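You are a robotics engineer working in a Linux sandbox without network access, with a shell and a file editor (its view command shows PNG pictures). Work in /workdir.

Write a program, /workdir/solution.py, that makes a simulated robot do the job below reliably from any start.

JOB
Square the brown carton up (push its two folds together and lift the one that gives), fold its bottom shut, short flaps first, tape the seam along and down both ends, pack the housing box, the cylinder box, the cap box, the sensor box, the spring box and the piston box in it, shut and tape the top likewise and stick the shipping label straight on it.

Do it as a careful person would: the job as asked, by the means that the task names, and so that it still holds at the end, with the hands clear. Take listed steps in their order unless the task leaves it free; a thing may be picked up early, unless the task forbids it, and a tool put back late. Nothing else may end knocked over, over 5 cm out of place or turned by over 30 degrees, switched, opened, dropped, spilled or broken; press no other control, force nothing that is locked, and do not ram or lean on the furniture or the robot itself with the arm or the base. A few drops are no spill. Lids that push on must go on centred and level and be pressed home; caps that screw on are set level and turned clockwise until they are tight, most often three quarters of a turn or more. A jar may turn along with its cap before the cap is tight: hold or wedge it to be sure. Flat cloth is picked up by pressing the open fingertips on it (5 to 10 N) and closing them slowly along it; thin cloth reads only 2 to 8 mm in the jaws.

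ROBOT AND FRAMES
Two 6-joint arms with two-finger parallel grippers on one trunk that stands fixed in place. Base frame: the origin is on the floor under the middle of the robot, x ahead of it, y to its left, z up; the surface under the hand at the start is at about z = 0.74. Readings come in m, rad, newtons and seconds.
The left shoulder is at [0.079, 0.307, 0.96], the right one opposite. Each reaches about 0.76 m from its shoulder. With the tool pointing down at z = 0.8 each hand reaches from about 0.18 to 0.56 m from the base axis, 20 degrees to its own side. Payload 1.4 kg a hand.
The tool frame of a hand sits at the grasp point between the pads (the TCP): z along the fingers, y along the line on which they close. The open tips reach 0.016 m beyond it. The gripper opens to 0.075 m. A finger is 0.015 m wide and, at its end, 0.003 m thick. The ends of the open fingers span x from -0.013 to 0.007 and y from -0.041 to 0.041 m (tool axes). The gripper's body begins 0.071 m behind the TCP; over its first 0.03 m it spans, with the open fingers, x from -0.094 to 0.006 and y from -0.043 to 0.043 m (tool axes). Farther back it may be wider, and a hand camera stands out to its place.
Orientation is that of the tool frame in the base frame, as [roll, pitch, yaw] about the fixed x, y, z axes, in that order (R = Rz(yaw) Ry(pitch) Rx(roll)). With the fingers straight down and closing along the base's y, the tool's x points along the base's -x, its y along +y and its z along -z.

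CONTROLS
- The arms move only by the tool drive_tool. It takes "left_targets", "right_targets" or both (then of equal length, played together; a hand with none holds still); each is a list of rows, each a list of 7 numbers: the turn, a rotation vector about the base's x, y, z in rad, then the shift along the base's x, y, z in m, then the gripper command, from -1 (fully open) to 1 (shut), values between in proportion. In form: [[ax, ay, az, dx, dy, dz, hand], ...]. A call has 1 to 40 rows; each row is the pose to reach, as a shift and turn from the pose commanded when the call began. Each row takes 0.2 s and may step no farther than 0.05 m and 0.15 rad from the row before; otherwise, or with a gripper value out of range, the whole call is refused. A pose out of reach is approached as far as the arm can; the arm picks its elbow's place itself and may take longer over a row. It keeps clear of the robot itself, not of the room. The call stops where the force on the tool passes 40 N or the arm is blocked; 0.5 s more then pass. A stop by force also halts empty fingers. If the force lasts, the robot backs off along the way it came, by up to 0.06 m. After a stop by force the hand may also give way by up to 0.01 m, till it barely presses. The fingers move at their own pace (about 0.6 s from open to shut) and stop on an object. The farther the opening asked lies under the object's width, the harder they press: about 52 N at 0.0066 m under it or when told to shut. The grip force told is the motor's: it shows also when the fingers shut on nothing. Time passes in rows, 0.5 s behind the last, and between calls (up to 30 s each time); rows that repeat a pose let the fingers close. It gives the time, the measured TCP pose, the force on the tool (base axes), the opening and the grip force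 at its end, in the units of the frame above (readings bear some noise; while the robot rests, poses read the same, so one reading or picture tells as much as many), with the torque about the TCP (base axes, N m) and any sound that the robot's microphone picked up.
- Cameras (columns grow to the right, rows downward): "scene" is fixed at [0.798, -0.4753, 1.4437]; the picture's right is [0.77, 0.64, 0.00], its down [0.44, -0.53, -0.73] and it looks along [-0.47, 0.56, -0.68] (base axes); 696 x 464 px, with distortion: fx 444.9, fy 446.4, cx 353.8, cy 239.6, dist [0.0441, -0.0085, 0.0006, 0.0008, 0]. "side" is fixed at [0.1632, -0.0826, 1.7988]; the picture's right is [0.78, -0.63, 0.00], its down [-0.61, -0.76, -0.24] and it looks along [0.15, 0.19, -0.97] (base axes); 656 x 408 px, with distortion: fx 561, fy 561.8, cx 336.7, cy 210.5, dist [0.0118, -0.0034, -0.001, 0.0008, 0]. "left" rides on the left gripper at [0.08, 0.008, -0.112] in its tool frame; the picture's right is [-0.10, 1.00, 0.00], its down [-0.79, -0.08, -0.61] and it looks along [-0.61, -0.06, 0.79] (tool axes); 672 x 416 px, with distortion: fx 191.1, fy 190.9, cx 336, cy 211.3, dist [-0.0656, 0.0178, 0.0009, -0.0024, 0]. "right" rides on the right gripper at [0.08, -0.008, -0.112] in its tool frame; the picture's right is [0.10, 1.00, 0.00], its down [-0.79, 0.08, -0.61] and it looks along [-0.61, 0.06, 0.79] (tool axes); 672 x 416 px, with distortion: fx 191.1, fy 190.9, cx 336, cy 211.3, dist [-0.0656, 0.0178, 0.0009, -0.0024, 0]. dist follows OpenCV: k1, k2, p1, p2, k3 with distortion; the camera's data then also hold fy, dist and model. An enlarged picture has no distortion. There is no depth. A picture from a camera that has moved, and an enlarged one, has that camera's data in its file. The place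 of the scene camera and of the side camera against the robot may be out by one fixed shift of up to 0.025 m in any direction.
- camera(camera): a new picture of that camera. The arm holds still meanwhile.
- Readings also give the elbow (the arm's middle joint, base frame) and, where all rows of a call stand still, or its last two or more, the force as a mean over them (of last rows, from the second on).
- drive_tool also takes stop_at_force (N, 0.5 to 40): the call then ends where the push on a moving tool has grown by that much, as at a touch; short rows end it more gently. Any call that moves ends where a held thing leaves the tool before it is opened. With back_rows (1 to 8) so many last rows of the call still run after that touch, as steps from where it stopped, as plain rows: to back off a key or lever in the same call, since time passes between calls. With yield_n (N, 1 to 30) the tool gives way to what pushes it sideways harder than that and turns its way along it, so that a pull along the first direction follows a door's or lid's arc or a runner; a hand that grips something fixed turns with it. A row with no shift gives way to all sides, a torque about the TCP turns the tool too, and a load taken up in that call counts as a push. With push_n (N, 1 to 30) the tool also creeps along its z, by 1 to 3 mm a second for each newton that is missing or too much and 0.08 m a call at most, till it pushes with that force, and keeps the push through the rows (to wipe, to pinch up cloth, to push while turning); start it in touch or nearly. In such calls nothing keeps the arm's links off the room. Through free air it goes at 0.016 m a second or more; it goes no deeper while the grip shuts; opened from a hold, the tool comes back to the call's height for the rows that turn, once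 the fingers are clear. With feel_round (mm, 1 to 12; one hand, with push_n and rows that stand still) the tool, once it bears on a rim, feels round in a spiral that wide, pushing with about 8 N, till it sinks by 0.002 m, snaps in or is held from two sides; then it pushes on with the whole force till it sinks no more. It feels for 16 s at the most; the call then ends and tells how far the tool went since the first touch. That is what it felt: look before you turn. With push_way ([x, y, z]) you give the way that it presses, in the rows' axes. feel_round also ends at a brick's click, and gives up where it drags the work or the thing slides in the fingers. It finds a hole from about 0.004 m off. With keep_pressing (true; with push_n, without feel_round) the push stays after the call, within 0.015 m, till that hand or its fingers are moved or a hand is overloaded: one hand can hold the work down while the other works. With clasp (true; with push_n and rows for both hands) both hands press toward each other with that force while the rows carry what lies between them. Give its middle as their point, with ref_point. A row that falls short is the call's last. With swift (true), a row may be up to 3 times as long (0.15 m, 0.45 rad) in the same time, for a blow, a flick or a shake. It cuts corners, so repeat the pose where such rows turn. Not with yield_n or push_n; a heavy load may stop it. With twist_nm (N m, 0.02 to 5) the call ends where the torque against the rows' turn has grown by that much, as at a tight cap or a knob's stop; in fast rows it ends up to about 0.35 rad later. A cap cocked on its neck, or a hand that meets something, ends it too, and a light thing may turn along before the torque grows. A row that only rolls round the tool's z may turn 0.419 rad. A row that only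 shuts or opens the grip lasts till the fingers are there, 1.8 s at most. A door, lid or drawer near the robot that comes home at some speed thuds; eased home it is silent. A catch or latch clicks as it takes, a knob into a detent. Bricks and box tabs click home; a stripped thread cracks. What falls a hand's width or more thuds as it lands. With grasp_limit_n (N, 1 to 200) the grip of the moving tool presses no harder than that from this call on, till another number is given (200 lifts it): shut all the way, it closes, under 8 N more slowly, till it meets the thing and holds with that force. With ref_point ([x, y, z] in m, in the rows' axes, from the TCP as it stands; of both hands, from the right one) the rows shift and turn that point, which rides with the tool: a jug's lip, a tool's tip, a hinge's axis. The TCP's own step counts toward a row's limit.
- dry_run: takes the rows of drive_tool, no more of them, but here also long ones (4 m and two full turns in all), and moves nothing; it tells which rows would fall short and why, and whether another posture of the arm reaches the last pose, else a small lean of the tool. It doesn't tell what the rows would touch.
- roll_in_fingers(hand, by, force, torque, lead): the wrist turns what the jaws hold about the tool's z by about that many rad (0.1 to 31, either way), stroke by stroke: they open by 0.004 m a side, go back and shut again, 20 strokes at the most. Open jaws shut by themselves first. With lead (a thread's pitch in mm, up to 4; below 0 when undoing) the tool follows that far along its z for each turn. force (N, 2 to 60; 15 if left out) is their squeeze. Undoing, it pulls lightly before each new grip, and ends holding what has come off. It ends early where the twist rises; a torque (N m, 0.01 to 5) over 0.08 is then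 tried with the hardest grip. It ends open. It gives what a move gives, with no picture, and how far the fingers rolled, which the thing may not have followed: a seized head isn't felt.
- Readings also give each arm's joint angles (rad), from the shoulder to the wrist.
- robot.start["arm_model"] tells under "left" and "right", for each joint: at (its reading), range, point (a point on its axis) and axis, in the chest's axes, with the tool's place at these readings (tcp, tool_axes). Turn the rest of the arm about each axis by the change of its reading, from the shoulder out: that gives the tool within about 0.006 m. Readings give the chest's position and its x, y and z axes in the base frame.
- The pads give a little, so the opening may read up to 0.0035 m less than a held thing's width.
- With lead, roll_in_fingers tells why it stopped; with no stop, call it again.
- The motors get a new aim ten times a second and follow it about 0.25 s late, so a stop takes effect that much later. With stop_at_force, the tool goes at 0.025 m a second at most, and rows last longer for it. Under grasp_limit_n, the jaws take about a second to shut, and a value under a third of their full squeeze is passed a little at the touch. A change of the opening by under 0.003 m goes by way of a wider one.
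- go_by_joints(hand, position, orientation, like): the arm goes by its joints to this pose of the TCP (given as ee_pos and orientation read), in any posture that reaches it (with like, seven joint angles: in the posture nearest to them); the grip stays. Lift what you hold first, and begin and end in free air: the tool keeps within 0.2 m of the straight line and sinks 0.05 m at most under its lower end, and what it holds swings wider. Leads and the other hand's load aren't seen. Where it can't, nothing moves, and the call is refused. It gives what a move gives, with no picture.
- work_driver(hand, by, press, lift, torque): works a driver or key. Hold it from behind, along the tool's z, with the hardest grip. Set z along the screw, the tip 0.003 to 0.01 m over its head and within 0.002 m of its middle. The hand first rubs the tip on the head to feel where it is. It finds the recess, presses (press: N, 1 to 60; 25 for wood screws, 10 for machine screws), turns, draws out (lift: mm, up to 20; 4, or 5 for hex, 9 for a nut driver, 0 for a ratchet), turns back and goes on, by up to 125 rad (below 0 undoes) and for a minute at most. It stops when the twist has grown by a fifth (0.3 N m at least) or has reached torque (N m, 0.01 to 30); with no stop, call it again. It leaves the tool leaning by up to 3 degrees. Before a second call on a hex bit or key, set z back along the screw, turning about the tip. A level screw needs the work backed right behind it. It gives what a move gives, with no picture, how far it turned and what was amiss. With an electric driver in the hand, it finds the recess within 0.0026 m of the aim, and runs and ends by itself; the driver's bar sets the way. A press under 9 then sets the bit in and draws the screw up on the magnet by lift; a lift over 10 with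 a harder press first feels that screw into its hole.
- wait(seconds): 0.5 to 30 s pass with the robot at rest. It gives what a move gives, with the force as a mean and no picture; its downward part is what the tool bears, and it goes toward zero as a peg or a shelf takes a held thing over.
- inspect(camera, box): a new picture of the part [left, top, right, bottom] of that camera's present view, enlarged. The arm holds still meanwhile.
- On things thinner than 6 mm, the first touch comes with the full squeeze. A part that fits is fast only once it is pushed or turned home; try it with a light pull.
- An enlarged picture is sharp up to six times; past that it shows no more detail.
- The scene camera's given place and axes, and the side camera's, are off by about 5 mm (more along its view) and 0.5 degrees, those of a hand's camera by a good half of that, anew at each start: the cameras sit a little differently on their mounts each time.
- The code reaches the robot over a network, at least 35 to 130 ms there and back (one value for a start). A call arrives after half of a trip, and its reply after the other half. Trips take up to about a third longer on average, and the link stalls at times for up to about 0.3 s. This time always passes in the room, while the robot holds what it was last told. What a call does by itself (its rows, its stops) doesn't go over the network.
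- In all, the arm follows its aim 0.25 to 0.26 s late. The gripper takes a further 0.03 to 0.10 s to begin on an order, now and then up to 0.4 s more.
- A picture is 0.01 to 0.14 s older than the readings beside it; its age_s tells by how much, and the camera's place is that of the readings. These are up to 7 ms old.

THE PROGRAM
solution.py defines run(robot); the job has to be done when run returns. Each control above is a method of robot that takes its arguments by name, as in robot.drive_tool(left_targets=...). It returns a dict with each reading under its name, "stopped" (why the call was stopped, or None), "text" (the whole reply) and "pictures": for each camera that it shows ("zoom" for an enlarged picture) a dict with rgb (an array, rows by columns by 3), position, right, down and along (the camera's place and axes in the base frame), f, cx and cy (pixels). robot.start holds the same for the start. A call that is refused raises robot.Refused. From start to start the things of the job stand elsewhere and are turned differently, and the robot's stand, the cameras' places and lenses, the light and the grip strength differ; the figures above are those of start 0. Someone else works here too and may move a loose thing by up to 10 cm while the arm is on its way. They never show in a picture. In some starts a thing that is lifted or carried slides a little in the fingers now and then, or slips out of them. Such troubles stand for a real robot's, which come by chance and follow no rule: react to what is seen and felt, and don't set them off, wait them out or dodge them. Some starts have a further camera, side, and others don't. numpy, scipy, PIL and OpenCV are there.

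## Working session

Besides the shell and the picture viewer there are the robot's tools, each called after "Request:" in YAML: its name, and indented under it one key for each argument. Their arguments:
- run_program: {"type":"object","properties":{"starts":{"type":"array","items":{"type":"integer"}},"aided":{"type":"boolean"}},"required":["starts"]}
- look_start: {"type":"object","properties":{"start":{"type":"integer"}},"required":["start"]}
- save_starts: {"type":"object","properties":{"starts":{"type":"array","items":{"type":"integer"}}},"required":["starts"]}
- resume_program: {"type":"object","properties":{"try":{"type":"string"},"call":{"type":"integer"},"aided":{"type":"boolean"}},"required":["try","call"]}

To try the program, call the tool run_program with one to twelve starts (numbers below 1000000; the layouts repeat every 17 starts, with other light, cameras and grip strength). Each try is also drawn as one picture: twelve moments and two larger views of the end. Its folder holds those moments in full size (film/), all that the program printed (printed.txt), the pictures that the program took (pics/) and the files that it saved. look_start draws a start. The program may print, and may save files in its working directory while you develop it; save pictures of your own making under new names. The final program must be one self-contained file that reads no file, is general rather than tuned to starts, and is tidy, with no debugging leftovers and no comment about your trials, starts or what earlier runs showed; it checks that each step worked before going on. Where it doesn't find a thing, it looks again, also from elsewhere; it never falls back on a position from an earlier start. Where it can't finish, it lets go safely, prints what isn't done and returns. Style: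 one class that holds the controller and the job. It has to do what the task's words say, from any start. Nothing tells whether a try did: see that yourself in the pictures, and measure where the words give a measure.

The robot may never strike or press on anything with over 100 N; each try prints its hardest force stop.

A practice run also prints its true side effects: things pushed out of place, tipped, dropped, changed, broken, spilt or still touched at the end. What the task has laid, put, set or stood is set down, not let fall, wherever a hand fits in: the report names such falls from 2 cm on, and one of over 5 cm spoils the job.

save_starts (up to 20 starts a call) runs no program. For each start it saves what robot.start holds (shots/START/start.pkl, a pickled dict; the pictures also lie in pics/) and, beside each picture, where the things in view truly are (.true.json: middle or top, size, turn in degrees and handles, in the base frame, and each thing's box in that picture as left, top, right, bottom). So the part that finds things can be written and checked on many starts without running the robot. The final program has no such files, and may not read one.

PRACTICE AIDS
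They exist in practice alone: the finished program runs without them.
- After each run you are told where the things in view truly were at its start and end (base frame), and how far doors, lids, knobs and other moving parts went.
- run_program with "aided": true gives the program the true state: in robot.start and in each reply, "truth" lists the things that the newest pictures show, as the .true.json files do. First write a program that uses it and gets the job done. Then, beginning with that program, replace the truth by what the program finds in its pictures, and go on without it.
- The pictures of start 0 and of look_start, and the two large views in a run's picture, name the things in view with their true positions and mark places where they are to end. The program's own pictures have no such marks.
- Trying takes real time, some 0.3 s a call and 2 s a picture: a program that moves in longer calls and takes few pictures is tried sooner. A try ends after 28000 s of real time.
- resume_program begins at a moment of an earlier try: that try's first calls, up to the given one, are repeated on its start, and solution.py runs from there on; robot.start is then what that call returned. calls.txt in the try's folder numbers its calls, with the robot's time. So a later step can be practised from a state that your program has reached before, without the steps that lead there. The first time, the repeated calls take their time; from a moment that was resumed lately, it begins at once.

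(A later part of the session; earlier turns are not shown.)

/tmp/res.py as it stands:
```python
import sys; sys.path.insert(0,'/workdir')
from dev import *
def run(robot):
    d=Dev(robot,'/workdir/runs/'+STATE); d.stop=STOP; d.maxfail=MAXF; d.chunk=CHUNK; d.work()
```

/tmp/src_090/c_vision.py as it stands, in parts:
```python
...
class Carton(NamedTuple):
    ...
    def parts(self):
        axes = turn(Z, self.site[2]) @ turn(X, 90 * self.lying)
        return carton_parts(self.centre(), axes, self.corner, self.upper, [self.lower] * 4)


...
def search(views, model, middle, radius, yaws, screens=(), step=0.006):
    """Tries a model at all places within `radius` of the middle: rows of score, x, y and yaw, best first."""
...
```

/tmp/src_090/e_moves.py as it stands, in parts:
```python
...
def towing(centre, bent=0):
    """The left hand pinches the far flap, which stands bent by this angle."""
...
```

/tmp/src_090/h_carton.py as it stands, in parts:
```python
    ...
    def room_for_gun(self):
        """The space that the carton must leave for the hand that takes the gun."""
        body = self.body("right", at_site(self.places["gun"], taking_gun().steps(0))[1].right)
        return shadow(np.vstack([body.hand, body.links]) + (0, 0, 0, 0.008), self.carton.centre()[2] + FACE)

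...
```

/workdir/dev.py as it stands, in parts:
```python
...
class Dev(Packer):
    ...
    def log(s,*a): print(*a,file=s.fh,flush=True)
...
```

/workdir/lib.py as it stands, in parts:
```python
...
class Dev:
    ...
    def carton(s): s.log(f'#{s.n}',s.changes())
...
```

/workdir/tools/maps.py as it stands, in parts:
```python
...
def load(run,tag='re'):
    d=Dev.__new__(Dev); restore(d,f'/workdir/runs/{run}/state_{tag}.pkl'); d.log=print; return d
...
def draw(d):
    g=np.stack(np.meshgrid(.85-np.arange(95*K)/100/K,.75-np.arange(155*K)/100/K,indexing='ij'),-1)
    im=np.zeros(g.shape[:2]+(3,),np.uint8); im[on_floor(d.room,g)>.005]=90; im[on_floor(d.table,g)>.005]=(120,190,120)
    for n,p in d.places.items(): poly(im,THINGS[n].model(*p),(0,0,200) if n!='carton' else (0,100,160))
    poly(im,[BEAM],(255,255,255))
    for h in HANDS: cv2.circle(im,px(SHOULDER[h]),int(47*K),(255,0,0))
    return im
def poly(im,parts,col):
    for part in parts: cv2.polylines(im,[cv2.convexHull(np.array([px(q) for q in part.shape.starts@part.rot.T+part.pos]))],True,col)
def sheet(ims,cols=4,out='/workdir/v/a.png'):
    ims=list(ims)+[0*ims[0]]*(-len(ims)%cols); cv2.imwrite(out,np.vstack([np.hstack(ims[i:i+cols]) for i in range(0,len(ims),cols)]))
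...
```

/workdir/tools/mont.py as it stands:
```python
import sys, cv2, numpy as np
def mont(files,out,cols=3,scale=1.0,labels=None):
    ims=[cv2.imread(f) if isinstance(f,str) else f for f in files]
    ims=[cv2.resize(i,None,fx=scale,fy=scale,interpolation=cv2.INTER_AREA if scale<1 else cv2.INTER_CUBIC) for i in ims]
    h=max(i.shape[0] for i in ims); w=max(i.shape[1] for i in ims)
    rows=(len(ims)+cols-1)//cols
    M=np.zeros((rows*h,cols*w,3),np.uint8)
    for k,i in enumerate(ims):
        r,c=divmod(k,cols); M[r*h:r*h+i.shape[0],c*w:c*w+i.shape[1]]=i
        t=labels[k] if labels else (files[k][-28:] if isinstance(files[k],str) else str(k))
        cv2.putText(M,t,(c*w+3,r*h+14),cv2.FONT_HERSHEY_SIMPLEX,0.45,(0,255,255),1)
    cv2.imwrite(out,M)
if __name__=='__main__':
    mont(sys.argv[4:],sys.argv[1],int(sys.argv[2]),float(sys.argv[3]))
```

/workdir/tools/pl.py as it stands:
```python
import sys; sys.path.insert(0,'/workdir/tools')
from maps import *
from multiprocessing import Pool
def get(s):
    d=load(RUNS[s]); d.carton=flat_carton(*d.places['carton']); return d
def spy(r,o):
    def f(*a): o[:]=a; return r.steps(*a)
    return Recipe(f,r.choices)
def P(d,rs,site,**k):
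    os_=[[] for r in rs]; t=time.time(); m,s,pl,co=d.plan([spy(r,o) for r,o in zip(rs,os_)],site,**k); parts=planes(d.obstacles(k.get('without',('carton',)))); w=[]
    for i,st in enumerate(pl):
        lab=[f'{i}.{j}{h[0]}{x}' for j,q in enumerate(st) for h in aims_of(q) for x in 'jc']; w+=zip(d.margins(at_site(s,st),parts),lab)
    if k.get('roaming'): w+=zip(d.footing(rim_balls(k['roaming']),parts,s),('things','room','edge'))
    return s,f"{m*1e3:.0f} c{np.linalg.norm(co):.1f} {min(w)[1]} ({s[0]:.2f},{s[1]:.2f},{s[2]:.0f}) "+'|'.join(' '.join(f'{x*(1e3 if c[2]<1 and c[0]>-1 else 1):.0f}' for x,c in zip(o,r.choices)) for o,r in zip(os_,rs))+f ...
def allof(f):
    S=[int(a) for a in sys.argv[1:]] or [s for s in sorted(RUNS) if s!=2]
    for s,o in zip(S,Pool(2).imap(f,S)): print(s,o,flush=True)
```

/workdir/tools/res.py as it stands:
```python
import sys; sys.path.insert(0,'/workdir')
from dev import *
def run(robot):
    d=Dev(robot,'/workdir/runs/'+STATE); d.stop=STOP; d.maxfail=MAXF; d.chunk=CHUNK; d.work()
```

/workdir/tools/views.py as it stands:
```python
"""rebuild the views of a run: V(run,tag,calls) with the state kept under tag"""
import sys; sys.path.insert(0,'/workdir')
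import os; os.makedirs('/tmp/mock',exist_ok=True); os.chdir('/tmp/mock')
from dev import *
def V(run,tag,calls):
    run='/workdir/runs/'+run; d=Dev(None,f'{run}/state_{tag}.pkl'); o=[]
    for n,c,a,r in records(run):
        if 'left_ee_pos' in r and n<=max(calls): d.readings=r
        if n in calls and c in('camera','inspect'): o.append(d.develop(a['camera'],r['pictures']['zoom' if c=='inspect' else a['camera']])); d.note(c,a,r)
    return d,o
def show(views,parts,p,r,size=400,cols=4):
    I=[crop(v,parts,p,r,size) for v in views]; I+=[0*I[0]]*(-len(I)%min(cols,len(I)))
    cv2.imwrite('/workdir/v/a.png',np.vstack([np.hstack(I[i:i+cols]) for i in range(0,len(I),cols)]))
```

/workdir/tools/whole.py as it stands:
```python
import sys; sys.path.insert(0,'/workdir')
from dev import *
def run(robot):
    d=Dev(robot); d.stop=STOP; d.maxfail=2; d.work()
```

```bash
cd /workdir; for s in 97 98 101; do echo "-- $s"; sed -n '/=== tuck_bottom/,/=== fail/p' runs/090_start$s/log.txt | grep -v "fit[0-9]\|let_go\|===\|put_gun\|perform\| take " | sed 's/ op2[0-9.]*//; s/ gun\[[^]]*\]//' | cut -c1-150; done
```

```text
-- 97
   plan shuttin taping. rolling rolling towing. m1 [408 -4 -40] 34s
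   plan taping. m-1  3s
#145 tape R
   grasp [-1 1 -3] [0 -1 0]
   plan taping. m-11  2s
#149 tape R Le[-6 8 -10]F[0 0 17]
#150 tape RF[-3 0 -5]
#151 tape Re[-3 2 0]F[-5 -4 -10] Le[-6 8 -10]F[-1 0 17] carton[351 -70 861 -40 90] !! heard: rip
#152 tape R Le[-6 8 -10]F[0 1 17] !! heard: rip, rip, rip
#153 tape Re[4 -1 0] 
#154 tape Re[3 0 0]
#155 tape R LF[3 1 14] lbf=97
#156 tape R LF[0 0 16] !! heard: rip, rip, rip, rip, rip, rip
#157 tape Re[1 -3 -1]F[-1 -5 -7] LF[1 0 16] !! heard: rip
#158 tape Re[7 -19 7]F[-5 0 -3] Le[-1 3 0]F[-2 0 15] carton[368 -91 871 -31 94] !! heard: rip
#159 tape Le[-2 4 1]F[-6 0 16] Re[6 -20 8]F[-5 1 -4]
#160 tape Le[-3 4 1]F[-2 1 16] Re[7 -20 8]F[-8 8 -4] carton[370 -94 870 -30 93]
#161 tape RF[0 -3 -6] Le[1 7 -18] carton[366 -101 861 -30 90] !! heard: snap
#162 tape RF[1 -2 -6] LF[7 0 0] 
#165 approac RF[-6 0 -4] ftf=2
#166 approac RF[-5 -1 -4]
   grasp [-1 1 1] [0 1 1]
   tape [0 3 44 59 64 55 56 59 nan nan nan] min-0
FAIL seal-bottom RuntimeError('the tape has a gap') seal:1940
-- 98
   plan shuttin taping. rolling rolling towing. m0 [409 -1 -39] 39s
   plan taping. m0  2s
#153 tape Re[4 0 4]F[7 2 0]
   grasp [-1 1 -2] [0 1 0]
   plan taping. m-1  2s
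#157 tape RF[7 2 0] Le[-5 10 -6]F[0 1 19]
#158 tape RF[-8 0 -7]
#159 tape R
#160 tape RF[-2 0 -5] 
#161 tape Re[-5 3 2]F[-1 -4 -7] Le[-5 11 -6]F[0 1 18]
#162 tape Re[24 -81 -27]F[7 -5 -3] Le[-9 11 -6]F[-1 2 20] carton[343 -60 861 -44 90] lw=89
FAIL seal-bottom RuntimeError('something holds the right hand back') seal:1937 tape:1955 move:1300 settle:1324
-- 101
   plan shuttin taping. rolling rolling towing. m3 [413 -61 -43] 36s
   plan taping. m3  4s
#187 tape RF[-6 0 -8]
   grasp [-1 0 5] [1 4 0]
   plan taping. m-6  1s
#191 tape RF[-7 0 -5] Le[-5 9 -9]F[0 1 18]
#192 tape Re[-3 4 2]F[2 -3 -5] Le[-5 10 -9]F[1 1 19]
#193 tape Re[5 -3 3] Le[-5 9 -10]F[0 1 18] !! heard: rip, rip, rip
#194 tape Re[6 -3 3]
#195 tape Re[4 -1 3] Le[-5 4 -5]F[1 0 17] !! heard: rip
#196 tape Re[2 -5 3] Le[-5 4 -5]F[1 0 15] !! heard: rip, rip, rip
#197 tape RF[-3 5 -4] Le[-5 4 -5]F[1 0 15] !! heard: snap
#198 tape Re[2 -13 1]F[-6 -2 -6] Le[-5 3 -5]F[-2 -1 14] carton[367 -126 861 -42 90] lbf=98 !! heard: rip
#199 tape Le[-8 3 -4]F[-1 0 14] Re[3 -15 3]F[-7 0 -4]
#200 tape Le[-8 4 -4]F[0 -2 14] Re[4 -15 4]F[-5 3 -4] carton[370 -128 861 -41 90]
#201 tape Le[-10 4 -3]F[-1 0 15] Re[4 -16 6]F[-6 5 -3] 
#202 tape RF[0 -2 -5] Le[-3 4 -17] !! heard: rip, snap
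#203 tape RF[0 -1 -6] L 
#205 approac R
#206 approac R
   grasp [0 0 -2] [0 2 0]
   tape [46 49 48 0 -1 62 60 55 -1 -1 -2] min-2
FAIL seal-bottom RuntimeError('the tape has a gap') seal:1940
```

```bash
cd /workdir; python3 tools/mont.py v/a.png 2 1.2 runs/090_start*/tape*.png
```

```text
(no output)
```

View /workdir/v/a.png

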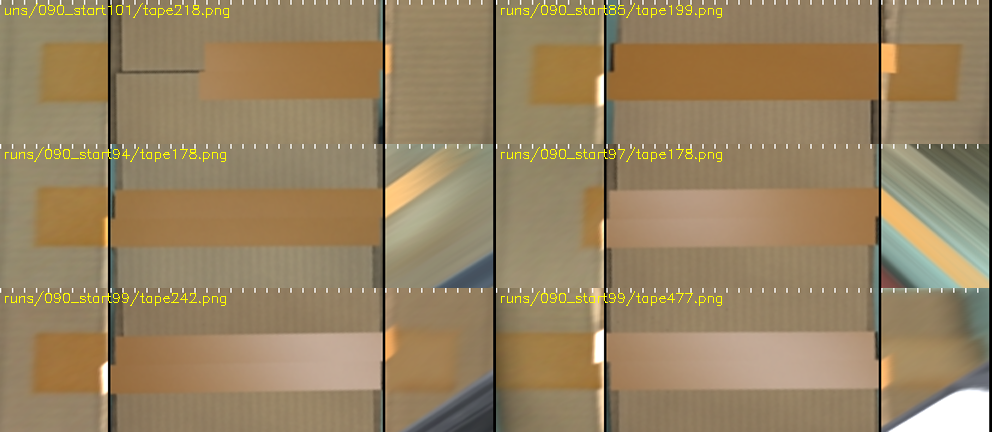

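```bash
cd /workdir; cat tools/rol.py; python3 tools/rol.py 090_start98 090_start101 090_start97 090_start85 | cut -c1-1500
```

```text
import sys; sys.path.insert(0,'/workdir/tools')
from views import *
for run in sys.argv[1:]:
    T={}; o=''; first=True
    for n,c,a,r in records('/workdir/runs/'+run):
        N={t['name']:t for t in r.get('truth') or []}; T.update(N); g=N.get('red tape gun')
        if g and first and g['tilt']<3: first=False; print(f3(turn(Z,-g['yaw'])@(np.array(g['handles'][0])-g['centre'])*1e3,1))
        if g and c=='drive_tool' and g['tilt']>70:
            p,t=true_roller(T); h=' '.join(re.findall('heard: (.*)',r['text']))
            o+=f' #{n}{f3(p*1e3,0)}t{t:.0f}'+h.replace('rip','r').replace('snap','S').replace(', ','')
    print(run,o[:900])
[-93.2 -16.9 0.0]
090_start98  #153[160 -8 27]t80 #157[142 -5 -65]t88 #158[144 -4 -61]t88 #159[144 -6 -65]t88 #160[144 -6 -64]t88 #161[126 -7 -25]t89 #162[128 -14 -24]t67 #163[141 -10 -4]t67 #164[140 -10 -4]t67
[-93.4 -17.5 0.0]
090_start101  #187[154 -11 23]t81 #191[143 -13 -59]t88 #192[127 -14 -22]t88 #193[45 -11 11]t77rrr #194[42 -12 11]t76 #195[34 -12 11]t76r #196[-89 -10 12]t41rrr #197[-123 -10 -14]t36S #198[-124 -3 -14]t35r #199[-124 5 -13]t35 #200[-124 7 -14]t35 #201[-125 7 -16]t35 #202[-160 2 46]t62rS #203[-160 2 46]t62 #204[-161 2 46]t63
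[-93.5 -16.3 0.0]
090_start97  #145[151 -6 28]t81 #149[138 -6 -55]t89 #150[140 -4 -54]t89 #151[126 -6 -20]t88r #152[42 0 12]t77rrr #153[41 0 12]t77 #154[36 0 13]t78 #155[38 -2 11]t77 #156[-85 7 12]t45rrrrrr #157[-125 6 -14]t36r #158[-123 43 -13]t34r #159[-123 54 -21]t34 #160[-124 56 -21]t34 #161[-163 58 49]t63S #162[-163 58 49]t63 #163[-163 58 49]t63 #164[-163 58 49]t63
[-93.3 -17.4 0.0]
090_start85  #162[155 -6 27]t80 #166[141 -4 -57]t89 #167[140 -2 -56]t89 #168[144 -2 -54]t89 #169[143 -3 -56]t89 #170[127 -6 -22]t88r #171[126 -5 -21]t89 #172[126 -4 -21]t89 #173[41 -1 12]t78rrr #174[39 -1 12]t78 #175[37 -5 12]t78 #176[-87 0 12]t45rrrrrr #177[-125 -3 -18]t37r #178[-124 3 -18]t37r #179[-124 3 -22]t37r #180[-123 4 -23]t36 #181[-123 5 -23]t37 #182[-155 5 46]t62rS #183[-155 5 46]t62 #184[-155 5 47]t62 #185[-155 5 47]t62
```

```bash
cd /workdir; cat /tmp/t3.py; python3 - <<'E'
import sys; sys.path.insert(0,'/workdir/tools')
from maps import *
ims=[]
for s in (85,97,98,101):
    d=load(f'090_start{s}','tuck_bottom'); d.places.pop('carton'); im=draw(d)
    site={85:None,97:(.408,-.004,-40),98:(.409,-.001,-39),101:(.413,-.061,-43)}[s]
    if site is None: site=[float(x) for x in re.search(r'rolling towing. m\S+ \[(.*)\]',open('/workdir/runs/090_start85/log.txt').read()).group(1).split()]*vec(.001,.001,1); print(site)
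    poly(im,d.carton._replace(site=vec(*site)).parts(),(0,100,160)); poly(im,[d.room_for_gun()],(255,0,255)); ims.append(im[:230,60:400])
sheet(ims,2)
E
```

```text
import sys; sys.path.insert(0,'/workdir/tools')
from pl import *
def f(s):
    d=get(s); d.log=lambda *a:0; c=d.carton=Carton(vec(.39,0,-75),90,(90,0,90,0),lying=False); z=c.centre()[2]
    R=[shutting_bottom(),taping(z),ROLL_DOWN,ROLL_OVER,towing(z)]
    site,o=P(d,R,TAPING_SITE,roaming=c,reserved=[d.room_for_gun()])
    im=draw(d); poly(im,c._replace(site=site).parts(),(0,255,255)); poly(im,[d.room_for_gun()],(255,0,255)); cv2.putText(im,str(s),(5,20),0,.7,(255,255,255),2); cv2.imwrite(f'/tmp/m{s:02}.png',im[:,60:-70])
    return o
allof(f)
sheet([cv2.imread(f) for f in sorted(glob.glob('/tmp/m??.png'))])
[  0.402  -0.081 -49.   ]
```

View /workdir/v/a.png

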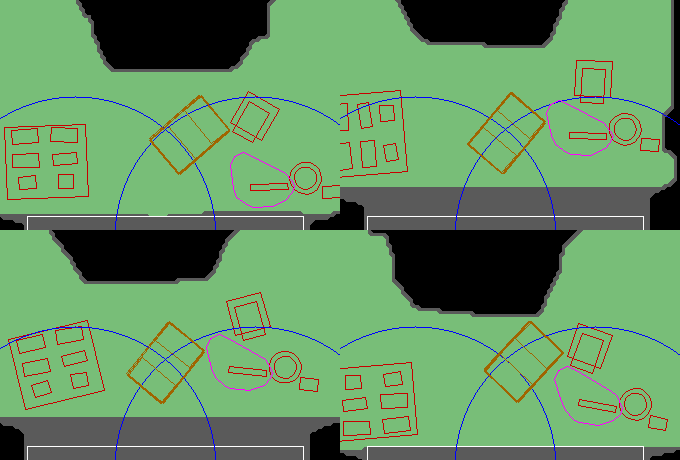

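```bash
cd /workdir; wc -l src/*.py; cat /tmp/whole.py; cat tools/res.sh
```

```text
   101 src/a_geom.py
   105 src/b_arm.py
   445 src/c_vision.py
   124 src/d_aims.py
   453 src/e_moves.py
   358 src/f_core.py
   116 src/g_survey.py
   320 src/h_carton.py
    68 src/i_job.py
  2090 total
import sys; sys.path.insert(0,'/workdir')
from dev import *
def run(robot):
    d=Dev(robot); d.stop=STOP; d.maxfail=2
    m=re.search(r'start(\d+)',os.getcwd()+' '+os.path.realpath('.'))
    if m and int(m.group(1)) in NOSIDE: d.cameras.pop('side',0); d.errors.pop('side',0); d.log('no side')
    d.work()
# res.sh RUN STATE STOP [maxfail] [chunk]
(cat /tmp/res.py; echo "STATE='$1/state_$2.pkl'; STOP='$3'; MAXF=${4:-0}; CHUNK=${5:-40}") > /workdir/solution.py; grep "=== $2 " /workdir/runs/$1/log.txt
```

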